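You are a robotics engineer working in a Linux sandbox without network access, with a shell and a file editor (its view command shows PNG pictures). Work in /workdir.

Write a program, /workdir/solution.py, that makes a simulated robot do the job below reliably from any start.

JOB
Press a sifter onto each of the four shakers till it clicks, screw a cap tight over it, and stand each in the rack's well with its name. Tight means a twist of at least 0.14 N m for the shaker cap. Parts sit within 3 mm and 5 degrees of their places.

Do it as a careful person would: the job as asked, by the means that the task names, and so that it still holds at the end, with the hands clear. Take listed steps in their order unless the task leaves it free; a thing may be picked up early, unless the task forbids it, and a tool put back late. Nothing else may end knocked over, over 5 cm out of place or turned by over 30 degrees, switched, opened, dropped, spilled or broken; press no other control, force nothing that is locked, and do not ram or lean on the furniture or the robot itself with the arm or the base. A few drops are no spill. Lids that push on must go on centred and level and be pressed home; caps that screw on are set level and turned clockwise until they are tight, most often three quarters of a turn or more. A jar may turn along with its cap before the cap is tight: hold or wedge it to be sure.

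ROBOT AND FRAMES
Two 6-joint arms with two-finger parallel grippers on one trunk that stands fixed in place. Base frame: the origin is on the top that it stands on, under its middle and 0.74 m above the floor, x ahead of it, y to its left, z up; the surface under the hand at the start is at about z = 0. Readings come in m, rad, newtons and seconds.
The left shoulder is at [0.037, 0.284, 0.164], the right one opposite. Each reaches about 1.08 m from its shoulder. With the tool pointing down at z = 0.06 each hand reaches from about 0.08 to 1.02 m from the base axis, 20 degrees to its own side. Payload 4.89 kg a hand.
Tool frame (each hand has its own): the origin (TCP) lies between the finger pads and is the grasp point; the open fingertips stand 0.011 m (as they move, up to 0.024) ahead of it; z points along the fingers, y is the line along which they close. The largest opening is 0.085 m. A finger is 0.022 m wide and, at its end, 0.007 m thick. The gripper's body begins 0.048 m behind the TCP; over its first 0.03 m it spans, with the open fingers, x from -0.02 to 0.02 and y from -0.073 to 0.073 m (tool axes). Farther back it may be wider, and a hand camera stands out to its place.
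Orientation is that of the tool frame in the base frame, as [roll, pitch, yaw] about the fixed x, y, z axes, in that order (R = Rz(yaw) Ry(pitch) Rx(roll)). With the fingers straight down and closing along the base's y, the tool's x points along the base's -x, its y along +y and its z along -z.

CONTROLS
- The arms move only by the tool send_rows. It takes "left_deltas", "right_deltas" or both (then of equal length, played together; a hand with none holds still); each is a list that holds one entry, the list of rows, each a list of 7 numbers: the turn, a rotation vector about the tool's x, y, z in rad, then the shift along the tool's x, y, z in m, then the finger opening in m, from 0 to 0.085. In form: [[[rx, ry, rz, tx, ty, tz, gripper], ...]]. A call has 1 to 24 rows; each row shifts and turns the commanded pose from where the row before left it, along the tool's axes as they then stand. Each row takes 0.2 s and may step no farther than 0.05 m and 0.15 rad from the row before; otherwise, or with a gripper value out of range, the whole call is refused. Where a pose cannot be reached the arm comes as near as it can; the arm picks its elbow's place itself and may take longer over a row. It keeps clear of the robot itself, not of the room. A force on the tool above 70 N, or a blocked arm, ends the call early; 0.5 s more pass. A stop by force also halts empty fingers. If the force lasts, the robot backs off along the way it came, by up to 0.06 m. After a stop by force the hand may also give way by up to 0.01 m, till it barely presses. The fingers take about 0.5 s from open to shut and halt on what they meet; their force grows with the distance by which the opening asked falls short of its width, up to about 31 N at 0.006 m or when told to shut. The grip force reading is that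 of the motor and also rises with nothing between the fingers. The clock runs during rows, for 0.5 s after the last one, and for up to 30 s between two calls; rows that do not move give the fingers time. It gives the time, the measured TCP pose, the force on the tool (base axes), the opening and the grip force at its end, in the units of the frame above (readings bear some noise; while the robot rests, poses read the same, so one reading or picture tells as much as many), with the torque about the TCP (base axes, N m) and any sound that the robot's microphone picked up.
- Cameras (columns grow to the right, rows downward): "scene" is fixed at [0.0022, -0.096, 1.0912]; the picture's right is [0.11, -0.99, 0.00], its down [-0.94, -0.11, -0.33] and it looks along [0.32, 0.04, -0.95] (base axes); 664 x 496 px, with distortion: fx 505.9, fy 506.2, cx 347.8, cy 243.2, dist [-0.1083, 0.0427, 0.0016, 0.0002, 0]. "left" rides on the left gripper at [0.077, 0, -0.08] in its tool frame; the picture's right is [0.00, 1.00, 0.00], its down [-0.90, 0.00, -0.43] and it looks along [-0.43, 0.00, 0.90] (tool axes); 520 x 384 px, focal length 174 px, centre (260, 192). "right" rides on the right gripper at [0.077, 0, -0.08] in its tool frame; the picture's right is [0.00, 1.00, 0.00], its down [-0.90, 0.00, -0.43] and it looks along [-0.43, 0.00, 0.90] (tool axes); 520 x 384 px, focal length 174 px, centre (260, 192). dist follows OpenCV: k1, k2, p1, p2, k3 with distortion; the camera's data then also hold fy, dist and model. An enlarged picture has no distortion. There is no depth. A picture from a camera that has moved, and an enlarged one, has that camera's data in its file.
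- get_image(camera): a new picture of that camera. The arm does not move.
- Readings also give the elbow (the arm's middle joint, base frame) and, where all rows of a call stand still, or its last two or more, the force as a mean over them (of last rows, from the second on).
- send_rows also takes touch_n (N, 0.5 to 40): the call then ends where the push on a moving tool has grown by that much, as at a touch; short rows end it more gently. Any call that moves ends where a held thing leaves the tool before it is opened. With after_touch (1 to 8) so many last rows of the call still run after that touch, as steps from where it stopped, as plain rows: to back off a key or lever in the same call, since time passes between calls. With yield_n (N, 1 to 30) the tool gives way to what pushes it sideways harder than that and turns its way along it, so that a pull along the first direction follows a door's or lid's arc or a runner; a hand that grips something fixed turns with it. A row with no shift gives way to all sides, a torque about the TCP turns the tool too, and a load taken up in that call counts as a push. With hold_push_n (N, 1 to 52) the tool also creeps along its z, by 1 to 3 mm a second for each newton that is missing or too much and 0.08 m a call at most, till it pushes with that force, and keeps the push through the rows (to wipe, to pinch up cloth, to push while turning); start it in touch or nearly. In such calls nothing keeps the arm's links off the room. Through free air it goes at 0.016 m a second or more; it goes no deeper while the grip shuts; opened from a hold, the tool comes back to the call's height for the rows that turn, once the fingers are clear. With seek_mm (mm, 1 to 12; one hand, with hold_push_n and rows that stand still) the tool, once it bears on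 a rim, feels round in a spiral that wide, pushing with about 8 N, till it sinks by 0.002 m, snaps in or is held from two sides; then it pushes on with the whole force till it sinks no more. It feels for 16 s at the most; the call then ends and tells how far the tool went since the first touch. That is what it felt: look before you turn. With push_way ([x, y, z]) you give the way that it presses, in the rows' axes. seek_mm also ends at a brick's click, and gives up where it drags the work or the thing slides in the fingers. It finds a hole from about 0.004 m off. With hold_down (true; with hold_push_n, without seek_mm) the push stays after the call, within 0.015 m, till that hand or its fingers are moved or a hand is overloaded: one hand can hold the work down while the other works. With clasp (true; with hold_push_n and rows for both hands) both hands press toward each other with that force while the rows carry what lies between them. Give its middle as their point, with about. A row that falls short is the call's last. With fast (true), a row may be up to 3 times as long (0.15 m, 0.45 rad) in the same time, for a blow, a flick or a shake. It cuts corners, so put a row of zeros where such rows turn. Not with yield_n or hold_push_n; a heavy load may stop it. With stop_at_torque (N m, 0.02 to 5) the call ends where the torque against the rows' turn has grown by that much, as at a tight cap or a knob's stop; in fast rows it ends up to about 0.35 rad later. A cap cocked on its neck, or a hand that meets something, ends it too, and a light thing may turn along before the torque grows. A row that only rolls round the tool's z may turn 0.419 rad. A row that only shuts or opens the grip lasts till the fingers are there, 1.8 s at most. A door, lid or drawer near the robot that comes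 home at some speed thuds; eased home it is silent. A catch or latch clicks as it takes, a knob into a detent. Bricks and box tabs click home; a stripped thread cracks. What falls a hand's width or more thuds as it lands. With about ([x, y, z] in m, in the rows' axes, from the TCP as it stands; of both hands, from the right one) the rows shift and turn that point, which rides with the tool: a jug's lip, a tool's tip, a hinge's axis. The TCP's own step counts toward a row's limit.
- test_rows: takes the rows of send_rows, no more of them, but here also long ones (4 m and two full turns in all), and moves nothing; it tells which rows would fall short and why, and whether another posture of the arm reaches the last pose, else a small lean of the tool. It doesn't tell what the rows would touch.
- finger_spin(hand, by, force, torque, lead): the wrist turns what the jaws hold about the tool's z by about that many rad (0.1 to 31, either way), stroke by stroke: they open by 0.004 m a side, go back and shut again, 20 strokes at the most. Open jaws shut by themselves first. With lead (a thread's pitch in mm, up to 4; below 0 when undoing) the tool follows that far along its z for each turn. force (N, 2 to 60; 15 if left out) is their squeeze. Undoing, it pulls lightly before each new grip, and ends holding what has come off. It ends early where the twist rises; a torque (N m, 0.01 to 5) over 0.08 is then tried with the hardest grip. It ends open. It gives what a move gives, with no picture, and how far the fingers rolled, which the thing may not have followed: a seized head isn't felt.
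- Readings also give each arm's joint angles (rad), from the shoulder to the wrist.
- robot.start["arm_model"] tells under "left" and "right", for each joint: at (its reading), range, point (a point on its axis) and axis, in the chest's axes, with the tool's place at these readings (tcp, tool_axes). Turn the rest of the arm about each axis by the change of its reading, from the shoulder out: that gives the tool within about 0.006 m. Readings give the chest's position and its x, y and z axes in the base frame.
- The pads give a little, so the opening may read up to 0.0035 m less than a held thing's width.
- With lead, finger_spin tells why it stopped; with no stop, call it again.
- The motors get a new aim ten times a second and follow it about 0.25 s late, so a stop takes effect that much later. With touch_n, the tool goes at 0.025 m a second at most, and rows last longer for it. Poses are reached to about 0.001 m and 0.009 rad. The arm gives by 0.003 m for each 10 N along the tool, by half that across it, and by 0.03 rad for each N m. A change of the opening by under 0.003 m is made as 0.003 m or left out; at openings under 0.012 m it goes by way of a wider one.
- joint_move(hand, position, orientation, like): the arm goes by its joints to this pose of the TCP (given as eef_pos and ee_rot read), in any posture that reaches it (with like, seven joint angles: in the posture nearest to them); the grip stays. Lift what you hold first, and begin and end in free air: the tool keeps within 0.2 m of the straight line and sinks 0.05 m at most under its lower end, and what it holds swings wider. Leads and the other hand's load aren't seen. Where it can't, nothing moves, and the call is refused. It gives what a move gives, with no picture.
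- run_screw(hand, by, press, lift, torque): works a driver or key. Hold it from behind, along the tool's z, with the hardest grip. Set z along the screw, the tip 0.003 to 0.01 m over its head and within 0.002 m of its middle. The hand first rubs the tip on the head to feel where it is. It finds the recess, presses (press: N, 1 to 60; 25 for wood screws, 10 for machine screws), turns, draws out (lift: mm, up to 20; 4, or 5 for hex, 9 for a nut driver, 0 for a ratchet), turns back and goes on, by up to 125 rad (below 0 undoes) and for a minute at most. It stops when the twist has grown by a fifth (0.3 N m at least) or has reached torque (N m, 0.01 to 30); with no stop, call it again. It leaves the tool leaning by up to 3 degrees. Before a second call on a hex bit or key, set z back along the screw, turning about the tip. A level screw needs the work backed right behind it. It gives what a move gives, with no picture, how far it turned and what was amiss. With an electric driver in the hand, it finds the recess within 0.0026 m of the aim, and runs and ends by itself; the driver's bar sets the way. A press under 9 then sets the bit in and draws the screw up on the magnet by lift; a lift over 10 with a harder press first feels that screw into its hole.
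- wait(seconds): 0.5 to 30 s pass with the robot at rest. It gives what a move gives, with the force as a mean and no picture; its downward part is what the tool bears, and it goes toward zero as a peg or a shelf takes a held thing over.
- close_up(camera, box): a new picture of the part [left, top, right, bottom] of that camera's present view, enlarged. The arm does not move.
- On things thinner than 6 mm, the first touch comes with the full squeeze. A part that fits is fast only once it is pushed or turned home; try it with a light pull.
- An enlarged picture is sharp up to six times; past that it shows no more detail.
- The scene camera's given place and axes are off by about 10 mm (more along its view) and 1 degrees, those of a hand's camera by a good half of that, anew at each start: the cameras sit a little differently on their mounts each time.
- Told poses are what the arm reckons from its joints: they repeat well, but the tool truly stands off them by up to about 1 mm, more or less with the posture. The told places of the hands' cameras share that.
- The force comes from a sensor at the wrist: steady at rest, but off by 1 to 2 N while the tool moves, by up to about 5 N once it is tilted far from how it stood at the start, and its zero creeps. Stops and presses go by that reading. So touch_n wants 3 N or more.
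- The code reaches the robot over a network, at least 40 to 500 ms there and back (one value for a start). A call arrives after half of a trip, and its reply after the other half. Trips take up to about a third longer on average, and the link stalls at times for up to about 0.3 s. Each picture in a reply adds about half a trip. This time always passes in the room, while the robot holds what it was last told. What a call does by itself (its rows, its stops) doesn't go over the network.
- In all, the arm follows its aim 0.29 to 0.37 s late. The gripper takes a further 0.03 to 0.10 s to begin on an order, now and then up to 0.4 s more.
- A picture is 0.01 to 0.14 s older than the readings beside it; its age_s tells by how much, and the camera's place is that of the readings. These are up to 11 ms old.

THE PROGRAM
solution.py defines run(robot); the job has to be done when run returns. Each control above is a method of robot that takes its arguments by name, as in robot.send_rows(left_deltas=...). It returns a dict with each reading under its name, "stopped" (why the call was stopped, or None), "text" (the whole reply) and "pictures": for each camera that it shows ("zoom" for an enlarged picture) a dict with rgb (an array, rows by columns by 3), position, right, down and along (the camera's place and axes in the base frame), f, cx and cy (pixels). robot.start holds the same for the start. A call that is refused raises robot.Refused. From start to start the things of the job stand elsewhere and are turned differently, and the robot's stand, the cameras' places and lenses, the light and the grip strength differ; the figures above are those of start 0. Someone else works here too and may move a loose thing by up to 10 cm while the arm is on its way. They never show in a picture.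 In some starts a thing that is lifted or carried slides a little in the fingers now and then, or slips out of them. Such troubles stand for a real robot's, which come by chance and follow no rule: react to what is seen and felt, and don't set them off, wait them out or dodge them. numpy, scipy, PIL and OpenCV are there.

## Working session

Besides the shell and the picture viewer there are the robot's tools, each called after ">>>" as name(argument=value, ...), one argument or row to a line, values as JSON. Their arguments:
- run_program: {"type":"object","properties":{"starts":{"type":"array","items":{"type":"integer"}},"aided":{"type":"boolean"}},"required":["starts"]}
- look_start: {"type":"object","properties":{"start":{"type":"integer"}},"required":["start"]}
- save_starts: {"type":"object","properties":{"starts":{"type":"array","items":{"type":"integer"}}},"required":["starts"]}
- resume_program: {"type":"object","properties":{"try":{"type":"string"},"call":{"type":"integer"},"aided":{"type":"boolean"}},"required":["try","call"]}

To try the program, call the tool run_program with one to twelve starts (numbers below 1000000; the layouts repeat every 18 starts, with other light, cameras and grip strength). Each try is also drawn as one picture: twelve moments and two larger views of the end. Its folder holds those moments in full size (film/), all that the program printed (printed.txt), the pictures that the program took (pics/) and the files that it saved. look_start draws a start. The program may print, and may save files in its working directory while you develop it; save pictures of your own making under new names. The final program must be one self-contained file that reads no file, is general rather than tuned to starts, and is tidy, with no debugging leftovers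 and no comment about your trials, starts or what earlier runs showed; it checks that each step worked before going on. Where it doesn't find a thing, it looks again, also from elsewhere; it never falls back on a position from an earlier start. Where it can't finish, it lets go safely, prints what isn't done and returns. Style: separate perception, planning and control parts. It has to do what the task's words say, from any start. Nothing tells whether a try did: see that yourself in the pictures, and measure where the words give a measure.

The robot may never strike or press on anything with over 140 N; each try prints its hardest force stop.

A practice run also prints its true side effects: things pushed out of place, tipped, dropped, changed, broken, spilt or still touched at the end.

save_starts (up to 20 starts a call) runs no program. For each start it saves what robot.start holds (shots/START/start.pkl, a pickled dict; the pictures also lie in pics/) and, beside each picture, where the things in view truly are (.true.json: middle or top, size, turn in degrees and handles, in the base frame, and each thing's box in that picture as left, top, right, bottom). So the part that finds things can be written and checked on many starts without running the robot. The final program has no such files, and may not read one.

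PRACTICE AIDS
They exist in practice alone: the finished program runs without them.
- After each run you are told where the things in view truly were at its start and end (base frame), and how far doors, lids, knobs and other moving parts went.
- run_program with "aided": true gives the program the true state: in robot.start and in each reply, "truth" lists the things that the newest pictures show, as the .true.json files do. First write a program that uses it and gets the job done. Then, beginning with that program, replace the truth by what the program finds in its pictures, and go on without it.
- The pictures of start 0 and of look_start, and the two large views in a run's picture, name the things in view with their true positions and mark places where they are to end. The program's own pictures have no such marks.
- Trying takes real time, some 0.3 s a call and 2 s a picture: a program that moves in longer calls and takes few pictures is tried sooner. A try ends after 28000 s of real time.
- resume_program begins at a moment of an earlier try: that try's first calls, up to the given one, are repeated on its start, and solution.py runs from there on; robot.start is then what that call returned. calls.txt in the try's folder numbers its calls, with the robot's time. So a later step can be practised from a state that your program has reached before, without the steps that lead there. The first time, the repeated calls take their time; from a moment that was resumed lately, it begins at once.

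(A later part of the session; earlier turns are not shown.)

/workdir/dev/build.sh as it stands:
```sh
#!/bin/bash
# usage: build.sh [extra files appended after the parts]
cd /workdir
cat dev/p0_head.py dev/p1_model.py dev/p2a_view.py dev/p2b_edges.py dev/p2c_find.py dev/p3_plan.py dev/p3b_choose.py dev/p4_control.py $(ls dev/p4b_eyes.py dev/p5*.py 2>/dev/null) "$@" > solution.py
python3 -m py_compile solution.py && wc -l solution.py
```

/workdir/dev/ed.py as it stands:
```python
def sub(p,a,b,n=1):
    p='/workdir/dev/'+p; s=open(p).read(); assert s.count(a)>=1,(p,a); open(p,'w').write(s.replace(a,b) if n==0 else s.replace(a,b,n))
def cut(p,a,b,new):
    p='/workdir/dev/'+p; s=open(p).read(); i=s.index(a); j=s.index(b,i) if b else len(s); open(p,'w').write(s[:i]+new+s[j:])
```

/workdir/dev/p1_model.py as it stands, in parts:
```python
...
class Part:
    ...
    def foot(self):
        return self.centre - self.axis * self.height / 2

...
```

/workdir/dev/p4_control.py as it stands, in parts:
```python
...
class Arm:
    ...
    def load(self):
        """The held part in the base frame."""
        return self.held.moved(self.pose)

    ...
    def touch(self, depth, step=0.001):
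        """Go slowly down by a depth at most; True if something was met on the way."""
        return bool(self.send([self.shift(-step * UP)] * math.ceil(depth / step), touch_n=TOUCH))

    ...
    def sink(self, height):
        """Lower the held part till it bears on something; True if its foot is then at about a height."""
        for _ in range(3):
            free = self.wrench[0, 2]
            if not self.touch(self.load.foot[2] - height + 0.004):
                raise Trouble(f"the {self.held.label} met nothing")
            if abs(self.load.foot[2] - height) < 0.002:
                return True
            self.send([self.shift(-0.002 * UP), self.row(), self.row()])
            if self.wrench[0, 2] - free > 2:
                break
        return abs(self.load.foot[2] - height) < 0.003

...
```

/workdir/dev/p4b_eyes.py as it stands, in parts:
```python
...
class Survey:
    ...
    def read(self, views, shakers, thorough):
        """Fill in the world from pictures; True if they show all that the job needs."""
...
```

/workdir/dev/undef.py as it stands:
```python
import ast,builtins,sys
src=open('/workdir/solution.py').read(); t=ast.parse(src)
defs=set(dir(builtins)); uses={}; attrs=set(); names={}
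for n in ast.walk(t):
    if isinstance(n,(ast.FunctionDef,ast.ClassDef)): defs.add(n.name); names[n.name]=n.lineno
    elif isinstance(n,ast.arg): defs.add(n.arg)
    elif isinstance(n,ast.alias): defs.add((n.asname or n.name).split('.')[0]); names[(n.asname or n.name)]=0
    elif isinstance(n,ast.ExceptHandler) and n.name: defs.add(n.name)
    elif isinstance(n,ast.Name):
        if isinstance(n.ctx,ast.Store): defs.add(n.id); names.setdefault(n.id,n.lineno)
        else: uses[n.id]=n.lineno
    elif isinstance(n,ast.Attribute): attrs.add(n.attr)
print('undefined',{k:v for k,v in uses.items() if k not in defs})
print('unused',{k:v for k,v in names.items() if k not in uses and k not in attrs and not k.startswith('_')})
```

```bash
cd /workdir; cat dev/p3b_choose.py
```

```text
# Ways to hold an upright part: the fingertips' height above its foot, how far they reach past its axis, and a cost.
HOLDS = {"sifter": [(0.002, 0.004, 0)], "cap": [(0.004, 0.009, 0), (0.007, 0.004, 0.5)],
         "shaker": [(0.033, 0.009, 0), (0.040, 0.004, 0.5)], "capped": [(0.0665, 0.009, 0)]}
LYING_LEANS = (0.7, 0.87, 1.05, 1.2, 1.57, 1.9, 2.2, 2.45, 2.65)
DETOUR = 5.0
STROKE = 0.036
LEVEL = 0.07
YAWS = np.arange(24) * math.pi / 12
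WIND = 2.85
WORK_SPOT = np.array([0.22, 0.0, 0.0])


def station(side, x, y, z, pitch=0.0, yaw=0.0):
    """A pose for the left hand, or its mirror image for the right one."""
    sign = 1 if side == "left" else -1
    return frame(turn(UP * sign * yaw) @ turn([0, pitch, 0]) @ pointing_down(0), (x, sign * y, z))


def parking(side):
    return station(side, 0.45, 0.38, 0.35)


def lying_grasps(shaker):
    """Tool poses that grip a lying shaker, with their costs; those that can't stand it up afterwards cost more."""
    tip, poses, costs = fingertip(2 * shaker.radius), [], []
    first, second = across(shaker.axis)
    hand = hand_spheres(2 * shaker.radius + RELEASE)
    for side, roll, lean, back, depth in itertools.product((1, -1), (0, -0.2, 0.2, -0.4, 0.4), LYING_LEANS,
                                                           (0, 0.015, 0.028), (0.012, 0.006)):
        axes = turn(shaker.axis * roll) @ tool_axes(-math.cos(lean) * shaker.axis - math.sin(lean) * second, side * first)
        poses.append(frame(axes, shaker.centre - back * shaker.axis - axes[:, 2] * (tip - depth)))
        over_foot = (apply(poses[-1], hand[:, :3]) - shaker.foot) @ shaker.axis - hand[:, 3]
        stands = lean < 1.3 and np.min(over_foot - 0.008 * (hand[:, 3] > 0.01)) > 0
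        costs.append((1 if stands else DETOUR + 1) + abs(lean - 0.8) + 3 * abs(roll) + 30 * back - 60 * depth)
    return np.array(poses), np.array(costs)


def grasp_poses(part):
    """Tool poses that grip a part across its axis, and what each costs in risk and in further steps."""
    if not part.lying:
        return top_grasps(part)
    if part.kind == "shaker":
        return lying_grasps(part)
    return map(np.concatenate, zip(top_grasps(part), top_grasps(part.reversed())))


def top_grasps(part):
    tip, poses, costs = fingertip(2 * part.radius), [], []
    first, second = across(part.axis)
    holds = HOLDS["capped" if "cap" in part.fitted else part.kind]
    for yaw, lean, (height, depth, extra) in itertools.product(YAWS, np.arange(-4, 5) * 0.24, holds):
        closing = math.cos(yaw) * first + math.sin(yaw) * second
        axes = tool_axes(turn(closing * lean) @ -part.axis, closing)
        low_side = -np.sign(round(axes[:, 0] @ part.axis, 6))
        corner = np.array([0.011 * low_side, 0, tip])
        aim = np.array([0.006 * low_side * (depth < 0.008), 0, tip - depth])
        poses.append(frame(axes, part.foot + part.axis * (height + axes @ (aim - corner) @ part.axis) - axes @ aim))
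        costs.append(1.5 * abs(lean) + extra + (2 if lean and holds is not HOLDS["shaker"] else 0))
    return np.array(poses), np.array(costs)


def rolling_presses(shaker, way):
    """Tool poses, with their costs, whose shut fingertips touch the top of a lying shaker, to roll it along a way."""
    corners = np.array(list(itertools.product((-0.011, 0.011), (-0.007, 0.007), [fingertip(0)])))
    poses, costs = [], []
    for back, lean, toward, yaw in itertools.product((0.008, 0.03, -0.01), np.arange(0.3, 1.4, 0.2), YAWS[::3], YAWS[::3]):
        top = shaker.centre - back * shaker.axis + UP * shaker.radius
        axes = turn(UP * math.atan2(way[1], way[0])) @ turn(heading(toward) * lean) @ pointing_down(yaw)
        depths = corners @ axes.T @ (0.2 * way - UP)
        poses.append(frame(axes, top - axes @ corners[depths > depths.max() - 0.0005].mean(0)))
        costs.append(lean + abs(math.sin(2 * yaw)) + abs(math.sin(2 * toward)) + 40 * abs(back - 0.008))
    return np.array(poses), np.array(costs)


def standing_poses(held, foot, yaws=YAWS):
    """Tool poses that hold a part upright with its foot at a point."""
    level = aligning(held.axis, UP)
    return np.array([frame(turn(UP * yaw) @ level, foot - turn(UP * yaw) @ level @ held.foot) for yaw in yaws])


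def posing(pose, held, goal):
    """The tool pose nearest to a given one that brings the held part to where the goal is."""
    rotation = aligning(pose[:3, :3] @ held.axis, goal.axis) @ pose[:3, :3]
    return frame(rotation, goal.centre - rotation @ held.centre)


def lying_poses(held, ground):
    """Tool poses that hold a part on its side over a point of the ground, with the fingers closing level."""
    flat = unit(held.axis * [1, 0, 1])
    down = np.cross(flat, [0, 1, 0]) * np.sign(np.cross(flat, [0, 1, 0])[2])
    level = aligning(down, -UP)
    centre = ground + UP * held.radius
    return np.array([frame(turn(UP * yaw) @ level, centre - turn(UP * yaw) @ level @ held.centre) for yaw in YAWS])


def sparing_fingers(poses, held, ground):
    """The poses, raised a little where the fingertips would meet the ground before a sifter or cap does."""
    hand = hand_spheres(2 * held.radius)
    lowest = np.min(carried(poses, hand)[0, :, 2] - hand[:, 3])
    rise = 0.0 if held.kind == "shaker" else np.clip(ground + 0.001 - lowest, 0, 0.015)
    return np.array([shifted(pose, UP * rise) for pose in poses])


def hangs_well(held, lean=LEVEL):
    """Whether a held part is upright under the hand, in the middle of the pads and neither too deep nor too shallow."""
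    under = held.foot[2] - fingertip(2 * held.radius)
    return (angle_between(held.axis, -UP) < lean and abs(held.centre[0]) < 0.005 + 0.003 * (held.kind == "shaker")
            and -0.002 < under < held.height - 0.004 + sum(RISE[kind] for kind in held.fitted))


class Search:
    """Where a mouth may truly lie, round the place where it was seen; each touch on its rim narrows that down."""

    def __init__(self, seen):
        line = np.linspace(-0.0036, 0.0036, 37)
        self.places = seen + np.stack(np.meshgrid(line, line, [0]), -1)[:, :, 0]
        self.odds = np.exp(-np.sum((self.places - seen) ** 2, -1) / (2 * 0.0011 ** 2))

    def best(self):
        return self.places.reshape(-1, 3)[ndimage.gaussian_filter(self.odds, 2).argmax()]

    def missed(self, place, hint):
        """The part met the rim at a place. The hint points toward the mouth, the longer the surer."""
        offsets = (self.places - place)[..., :2]
        distances = np.linalg.norm(offsets, axis=-1) + 1e-6
        self.odds *= np.interp(distances, (0.0003, 0.0008), (0.1, 1)) * np.exp(offsets @ hint[:2] / distances)


@dataclass
class Approach:
    """A pose among the things, and the one above the skyline from which the tool goes straight to it."""

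    side: str
    pose: np.ndarray
    entry: np.ndarray
    gap: float
    cost: float


class Chooser:
    """Picks grasps, places, viewpoints and the pose in which the two hands meet.

    failed: tool poses at which a step went wrong; they cost more from then on.
    """

    def __init__(self, planner):
        self.planner, self.world, self.failed = planner, planner.world, []

    @contextlib.contextmanager
    def trying(self, pose):
        try:
            yield
        except Exception:
            self.failed.append(pose)
            raise

    def parked(self, side):
        return Stance(side, self.planner.solve(side, parking(side))[0], FULL_OPEN)

    def idle(self, side):
        """The other arm, parked."""
        return self.parked(SIDES[side == "left"])

    def ranked(self, arm, poses, costs, ignore, also=()):
        """The poses that have room, with their costs, the cheapest first; also lists further stances to check."""
        joints, other = self.planner.solve(arm.side, poses), self.idle(arm.side)
        room = np.min([self.planner.room(stance, joints, other, ignore) for stance in (arm, *also)], 0)
        travel = np.abs(np.nan_to_num(joints) - arm.joints) @ [0.1, 0.1, 0.1, 0.05, 0.05, 0.04]
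        costs = costs + travel + 0.3 * np.maximum(np.abs(np.nan_to_num(joints[:, 5])) - 2.6, 0)
        for pose in self.failed:
            near = np.linalg.norm(poses[:, :3, 3] - pose[:3, 3], axis=1) < 0.03
            alike = np.einsum("nij,ij->n", poses[:, :3, :3], pose[:3, :3]) > 2.7
            costs = costs + near * (1.0 + alike)
        return [(poses[index], costs[index]) for index in np.argsort(costs) if room[index] >= 0]

    def in_view(self, side, pose, point):
        """Whether the hand camera sees a point past both arms and the pole."""
        sight = np.linspace(apply(pose, CAMERA), point, 12)[None]
        links = self.planner.kinematics[side].forward(self.planner.solve(side, pose))[1][:, :6]
        its_links = self.planner.kinematics[self.idle(side).side].forward(self.idle(side).joints)[1]
        ends = np.concatenate([links, its_links, POLE[None]], 1)
        radii = np.concatenate([Kinematics.LINK_RADII[:6], Kinematics.LINK_RADII, POLE_RADII])
        return (segment_distance(sight, ends) - radii).min() > 0.022

    def viewpoint(self, arm, point, distance, yaws=YAWS, leans=(0, 0.4, 0.8)):
        """A pose above the skyline from which the camera looks at a point, or None."""
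        turns = [(turn(heading(toward) * lean) @ pointing_down(yaw), lean) for lean in leans
                 for toward in (YAWS[::3] if lean else [0]) for yaw in yaws]
        poses = np.array([frame(axes, point - axes @ [0.045, 0, distance]) for axes, _ in turns])
        for pose, _ in self.ranked(arm, poses, np.array([lean for _, lean in turns]), ()):
            free = self.planner.room(arm, self.planner.solve(arm.side, pose), floor=SKYLINE)[0] > 0
            if free and self.in_view(arm.side, pose, point):
                return pose
        return None

    def hover(self, arm, foot, winding):
        """A pose that holds a part upright over a point, with what lies below in view, or None."""
        poses = standing_poses(arm.held, foot)
        wound = np.nan_to_num(self.planner.solve(arm.side, poses)[:, 5]) * self.planner.kinematics[arm.side].mirror[1]
        return next((pose for pose, _ in self.ranked(arm, poses, winding * wound, ())
                     if self.in_view(arm.side, pose, foot * [1, 1, 0.3])), None)

    def grasp(self, part, stances, ignore=()):
        """The best way for one of the arms to take a part, or None."""
        poses, costs = grasp_poses(part)
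        options, ignore = [], [part, *ignore]
        for stance, (slack, extra) in itertools.product(stances, ((0.022, 0), (0.011, 0.4))):
            arm = stance.but(gap=2 * part.radius + slack, held=None)
            far = 0.8 * np.linalg.norm(part.centre[:2] - self.planner.kinematics[arm.side].base[:2])
            options += [(arm, pose, cost) for pose, cost in
                        self.ranked(arm, poses, costs + extra + far, ignore, [arm.but(gap=2 * part.radius)])]
        for arm, pose, cost in sorted(options, key=lambda option: option[2])[:120]:
            other, held = self.idle(arm.side), part.moved(np.linalg.inv(pose))
            entry = self.planner.way_out(arm, pose, other, ignore)
            if (entry is not None and self.in_view(arm.side, entry, part.centre)
                    and self.planner.way_out(arm.but(gap=2 * part.radius, held=held), pose, other, ignore) is not None):
                return Approach(arm.side, pose, entry, arm.gap, cost)
        return None

    def rolling(self, shaker, stances):
        """The way along which a lying shaker soonest rolls to where it can be grasped and how to press on it, or None."""
        ways = [side * across(shaker.axis)[0] for side in (1, -1)]
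        for strokes in range(1, 7):
            for way in ways:
                rolled = shaker.moved(frame(position=way * strokes * STROKE / 2))
                if not self.planner.fits(rolled, [shaker]):
                    ways = [other for other in ways if other is not way]
                elif self.grasp(rolled, stances, [shaker]) and (plan := self.pressing(shaker, way, stances)):
                    return way, plan
        return None

    def pressing(self, shaker, way, stances):
        """How one of the arms can press on a lying shaker and roll it one stroke along a way, or None."""
        arms = [stance.but(gap=0.0, held=None) for stance in stances]
        options = [(arm, *option) for arm in arms for option in self.ranked(arm, *rolling_presses(shaker, way), [shaker])]
        for arm, pose, cost in sorted(options, key=lambda option: option[2])[:60]:
            checks = dict(other=self.idle(arm.side), ignore=[shaker])
            entry, end = self.planner.way_out(arm, shifted(pose, UP * 0.008), **checks), shifted(pose, (way - 0.2 * UP) * STROKE)
            if (entry is not None and self.in_view(arm.side, entry, shaker.centre)
                    and min(self.planner.line_room(arm, end, other, **checks) for other in (pose, entry)) >= 0):
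                return Approach(arm.side, pose, entry, 0.0, cost)
        return None

    def delivery(self, arm, poses, ignore=(), costs=0.0, least=0.02):
        """The best of some poses at which to let go of the held part, or None."""
        opened, other = arm.but(gap=2 * arm.held.radius + RELEASE, held=None), self.idle(arm.side)
        for pose, cost in self.ranked(arm, poses, costs, ignore, [opened])[:12]:
            entry = self.planner.way_out(arm, pose, other, ignore, least)
            if entry is not None and self.planner.way_out(opened, pose, other, ignore) is not None:
                return Approach(arm.side, pose, entry, opened.gap, cost)
        return None

    def can_work_at(self, foot, sides=SIDES, ignore=()):
        """Whether the hands can spin, pointing down, over a shaker that stands level at a point."""
        if abs(self.world.off_boards(foot)) < RADIUS["shaker"] + 0.013:
            return False
        poses = np.array([frame(pointing_down(yaw), foot + UP * height) for yaw in YAWS[::2] for height in (0.088, 0.2)])
        for side in sides:
            joints = self.planner.solve(side, poses)
            joints = joints[~np.isnan(joints[:, 0])]
            arm = self.parked(side).but(gap=0.06)
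            if len(joints) < len(poses) - 2 or self.planner.room(arm, joints, self.idle(side), ignore).min() < 0.002:
                return False
        return True

    def free_spots(self, space):
        """Level places, well apart, with space round them; those near the work spot and with more space first."""
        world = self.world
        spots = np.array([(x, y, 0.0) for x in np.arange(0.12, 0.52, 0.015) for y in np.arange(-0.45, 0.45, 0.015)])
        gaps = [world.rack.outside(spots) + 0.01] + [box.distance(spots) - 0.02 for box in world.leaflet]
        for part in world.parts:
            ends = np.array([[[part.foot, part.top + 1e-4]]]) * [1, 1, 0]
            gaps.append(segment_distance(spots[None], ends)[0, :, 0] - part.radius)
        gaps = np.min(gaps, 0)
        spots[:, 2] = world.ground(spots)
        costs = np.linalg.norm((spots - WORK_SPOT)[:, :2], axis=1) - 4 * np.minimum(gaps, space + 0.025) + 5 * spots[:, 2]
        for pose in self.failed:
            costs += 0.1 * (np.linalg.norm((spots - pose[:3, 3])[:, :2], axis=1) < 0.06)
        good = (gaps > space) & (np.abs(world.off_boards(spots)) > space - 0.015) & world.on_table(spots, 0.08)
        spots = spots[good][np.argsort(costs[good])]
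        while len(spots):
            yield spots[0]
            spots = spots[np.linalg.norm(spots - spots[0], axis=1) > 0.025]

    def placings(self, arm, posed, spaces, sides):
        """Ways to set the held part down, in one of some poses, where the given hands can work on it."""
        for space in spaces:
            spots = (spot for spot in self.free_spots(space) if self.can_work_at(spot, sides))
            for spot in itertools.islice(spots, 20):
                if plan := self.delivery(arm, sparing_fingers(posed(arm.held, spot), arm.held, spot[2])):
                    yield plan

    def put_down(self, arm):
        """Where to stand the held part, or None. One that can't be stood up is laid down so that the next grasp can."""
        options = []
        if arm.held.axis[2] < -0.3:
            options += [self.placings(arm, standing_poses, (0.05, 0.04), sides)
                        for sides in ([SIDES] * (arm.held.kind == "shaker") + [[arm.side]])]
        if abs(arm.held.axis[0]) > 0.5:
            options += [filter(functools.partial(self.stands_next, arm), self.placings(arm, lying_poses, (0.07,), SIDES)),
                        self.placings(arm, lying_poses, (0.07, 0.055), [arm.side])]
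        return next(itertools.chain(*options), None)

    def stands_next(self, arm, plan):
        grasp = self.grasp(arm.held.moved(plan.pose), [self.parked(side) for side in SIDES])
        return grasp is not None and grasp.cost < DETOUR

    def side_grips(self, shaker):
        """Level tool poses, camera up, that grip a shaker near its foot."""
        first, second = across(shaker.axis)
        alongs = [math.cos(yaw) * first + math.sin(yaw) * second for yaw in YAWS]
        return np.array([frame(tool_axes(along, np.cross(along, shaker.axis)),
                               shaker.foot + 0.022 * shaker.axis - 0.004 * along) for along in alongs])

    def meeting(self, worker, holder):
        """The worker's pose in the air at which the holder can grip the shaker, and the holder's pose, or None."""
        planner, holder = self.planner, holder.but(gap=2 * worker.held.radius + RELEASE)
        for height, x, y in itertools.product((0.16, 0.2), (0.32, 0.28, 0.36, 0.24), (0, 0.06, -0.06)):
            poses = standing_poses(worker.held, np.array([x, y, height]))
            joints = planner.solve(worker.side, poses)
            reached = ~np.isnan(joints[:, 0])
            if reached.sum() < len(poses) - 1 or planner.room(worker, joints[reached], floor=SKYLINE).min() < 0:
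                continue
            wound = joints[:, 5] * planner.kinematics[worker.side].mirror[1]
            pose = poses[np.nanargmin(np.abs(wound + WIND - 0.3))]
            grips = self.side_grips(worker.held.moved(pose))
            lines = np.array([[shifted(grip, -back * grip[:3, 2]) for back in (0, 0.04, 0.08)] for grip in grips])
            its_joints = planner.solve(holder.side, lines)
            room = np.min([planner.room(holder, its_joints, worker.but(joints=spun, gap=0.06, held=None), floor=SKYLINE)
                           for spun in joints[reached][::2]], 0).reshape(-1, 3).min(1)
            bend = np.sin(np.nan_to_num(its_joints[::3, 4]))
            if room.max() > 0:
                return pose, grips[np.argmax(np.where(room > 0, np.minimum(room, 0.006) + 0.01 * bend, -1))]
        return None

    def handover(self, giver, taker):
        """Level poses in the air at which the two hands face each other and grip a disc crosswise, or None."""
        planner, part = self.planner, giver.held.reversed()
        opened, taker = (arm.but(gap=2 * part.radius + RELEASE, held=None) for arm in (giver, taker))
        reach = part.foot + part.axis * (HOLDS[part.kind][0][0] + fingertip(2 * part.radius))
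        grips = [frame(tool_axes(-part.axis, side * unit(np.cross(part.axis, [0, 1, 0]))), reach) for side in (1, -1)]
        turns = [tool_axes(heading(yaw), turn(heading(yaw) * roll) @ UP) for yaw in YAWS for roll in YAWS[::3]]
        for height, x in itertools.product((0.32, 0.38), (0.3, 0.34, 0.26)):
            poses = np.array([frame(axes, (x, 0, height)) for axes in turns])
            for (pose, _), grip in itertools.product(self.ranked(giver, poses, 0.0, ()), grips):
                joints = planner.solve(giver.side, pose)[0]
                line = np.array([pose @ grip @ frame(position=-back * UP) for back in (0, 0.03, 0.06, 0.09)])
                if min(planner.room(giver, joints, floor=SKYLINE).min(),
                       planner.room(taker, planner.solve(taker.side, line), opened.but(joints=joints), floor=SKYLINE).min()) > 0:
                    return pose, pose @ grip
        return None
```

```bash
cd /workdir; python3 - <<'E'
exec(open('/workdir/dev/ed.py').read())
sub('p4_control.py','self.touch(self.load.foot[2] - height + 0.004)','self.touch(self.load.foot[2] - height + 0.006)')
E
grep -n -A16 "slipped out" runs/027_start7[238]/log.txt | grep -E "survey|sees|slipped" | cut -c1-230; sed -n 95,104p runs/027_start72/log.txt | cut -c1-200; grep -n "" runs/027_start72/moves.txt | awk '$1 ~ /:35[0-3]$/' | cut -c1-250
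```

```text
runs/027_start72/log.txt:163:Looking again: the salt shaker slipped out of the right hand.
runs/027_start72/log.txt-165-  [521 t1254] survey True  16 boards 2 table 0.68 0.68 pepW(0.323,0.062) garW(0.325,-0.002) cayW(0.327,-0.066) salL(0.433,-0.163) cap(0.227,0.375) sif(0.195,0.001) cpu 161
runs/027_start72/log.txt-167-  [523 t1270] sees salt shaker s0.54 [432.0, -162.6, 32.0] shift 0.9 
runs/027_start72/log.txt-172-  [541 t1323] sees sifter s0.71 [194.8, 1.2, 5.0] shift 0.2 
runs/027_start72/log.txt-175-  [551 t1343] sees salt shaker s0.43 [209.3, -89.6, 40.0] shift 0.8 
runs/027_start73/log.txt:74:Looking again: the salt shaker slipped out of the right hand.
runs/027_start73/log.txt-76-  [252 t481] survey True  16 boards 2 table 0.72 0.58 garW(0.337,-0.082) cayL(0.325,0.474) salL(0.104,-0.030) pepL(0.190,0.330) cap(0.454,-0.012) cap(0.203,0.233) sif(0.595,-0.340) sif(0.199,-0.477) cpu
runs/027_start73/log.txt-78-  [254 t506] sees salt shaker s0.55 [104.4, -29.9, 22.3] shift 0.9 
runs/027_start73/log.txt-83-  [272 t552] sees salt shaker s0.51 [180.7, -29.8, 22.4] shift 0.7 
runs/027_start73/log.txt-88-  [289 t592] sees salt shaker s0.56 [208.9, -0.9, 40.0] shift 1.4 
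runs/027_start78/log.txt:35:Looking again: the garlic shaker slipped out of the right hand.
runs/027_start78/log.txt-37-  [159 t295] survey True  16 boards 2 table 0.72 0.68 salL(0.366,-0.450) cayL(0.138,0.286) garL(0.161,-0.021) pepL(0.559,0.347) cap(0.420,-0.232) cap(0.478,0.453) cap(0.222,0.472) sif(0.477,0.518) sif(0
runs/027_start78/log.txt-39-  [162 t325] sees garlic shaker s0.63 [161.5, -20.2, 22.6] shift 0.8 
runs/027_start78/log.txt-44-  [181 t371] sees garlic shaker s0.54 [209.2, 0.6, 22.6] shift 1.0 
runs/027_start78/log.txt-49-  [196 t408] sees garlic shaker s0.60 [225.0, -0.3, 40.0] shift 0.3 
  [316 t788] screw 0.34 stop False wound -1.27 top [319.2, -0.7, 244.3] F [-0.6, -3.2, 0.1] Tz 0.18
  [317 t789] screw 0.08 stop False wound -1.20 top [319.3, -0.8, 244.3] F [-1.1, -2.9, 2.5] Tz 0.22
The garlic shaker's cap is tight: it took 0.20 N m or more.
  [320 t797] == stand_in_well right
  [322 t799] rack [312.9, 30.1] []
  [323 t799] held garlic shaker s0.63 at [-0.1, 0.1, 48.8] moved [-0.2, -0.1, -0.0] lean [0.7, 0.0] 
  [328 t811] bring [324.0, -1.5, 31.0] left [0.5, 0.5, 0.4] calls 5 tilt 0.1 W [[-0.1, 0.4, -0.4], [-0.06, -0.03, -0.02]]
  [330 t818] touch True garlic shaker foot [324.7, -1.7, 8.1] F [-0.5, 0.6, 1.4]
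  [332 t822] == assemble pepper shaker
  [332 t822] == press_sifter pepper
270:350 869.1 left 4 sum [0.0, 0.0, 0.0, -0.0, 0.0003, 0.0003] 0.0 {} -> [0.36, -0.1785, 0.1178] [-3.14, 0.007, 1.873] [0.3, -0.4, 0.2] [0.1, 0.03, -0.03] 0.0376
271:351 871.0 left 4 sum [0.0, 0.0, 0.0, -0.0003, -0.0001, 0.0001] 0.0 {} -> [0.3596, -0.1789, 0.1175] [-3.14, 0.007, 1.873] [0.8, -0.5, 0.6] [0.09, 0.13, -0.02] 0.0376
272:352 874.7 left 13 sum [0.0, 0.0, 0.0, 0.0001, 0.0, 0.013] 0.0 {'touch_n': 4.0} -> [0.3604, -0.1796, 0.1068] [3.141, 0.007, 1.873] [0.0, 0.1, 4.0] [0.07, 0.02, -0.02] 0.0376
273:353 876.8 left 4 sum [-0.0, -0.0, -0.0, -0.0016, 0.0003, -0.083] 0.0 {} -> [0.3606, -0.1801, 0.1878] [-3.14, 0.007, 1.873] [0.7, 0.0, 0.0] [0.01, 0.08, -0.05] 0.0376
```

View /workdir/runs/027_start78/film.png

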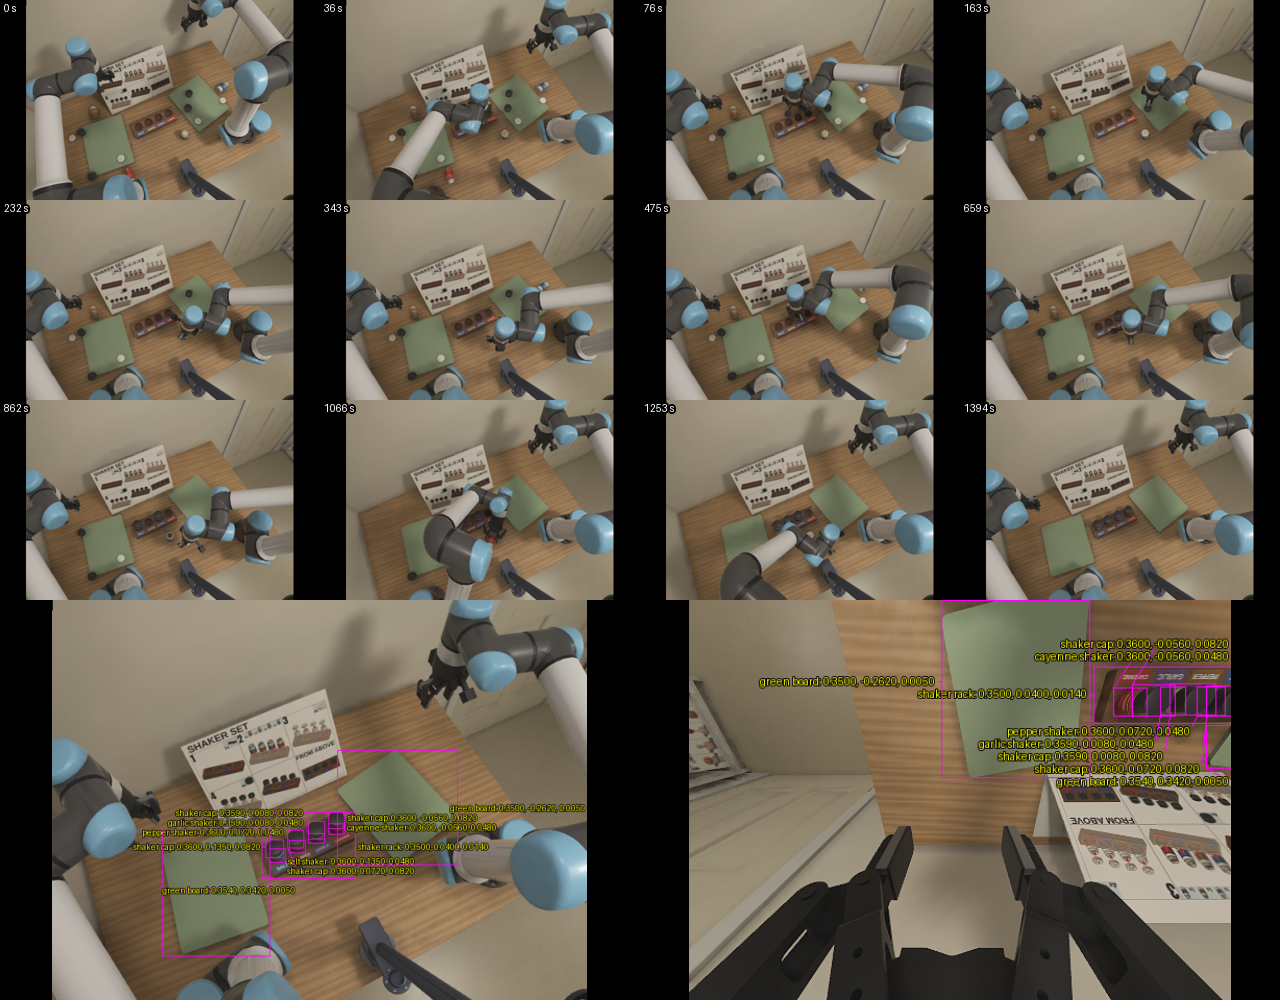

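```bash
cd /workdir; dev/build.sh dev/x_log.py; python3 dev/undef.py
```

```text
2574 solution.py
undefined {}
unused {}
```

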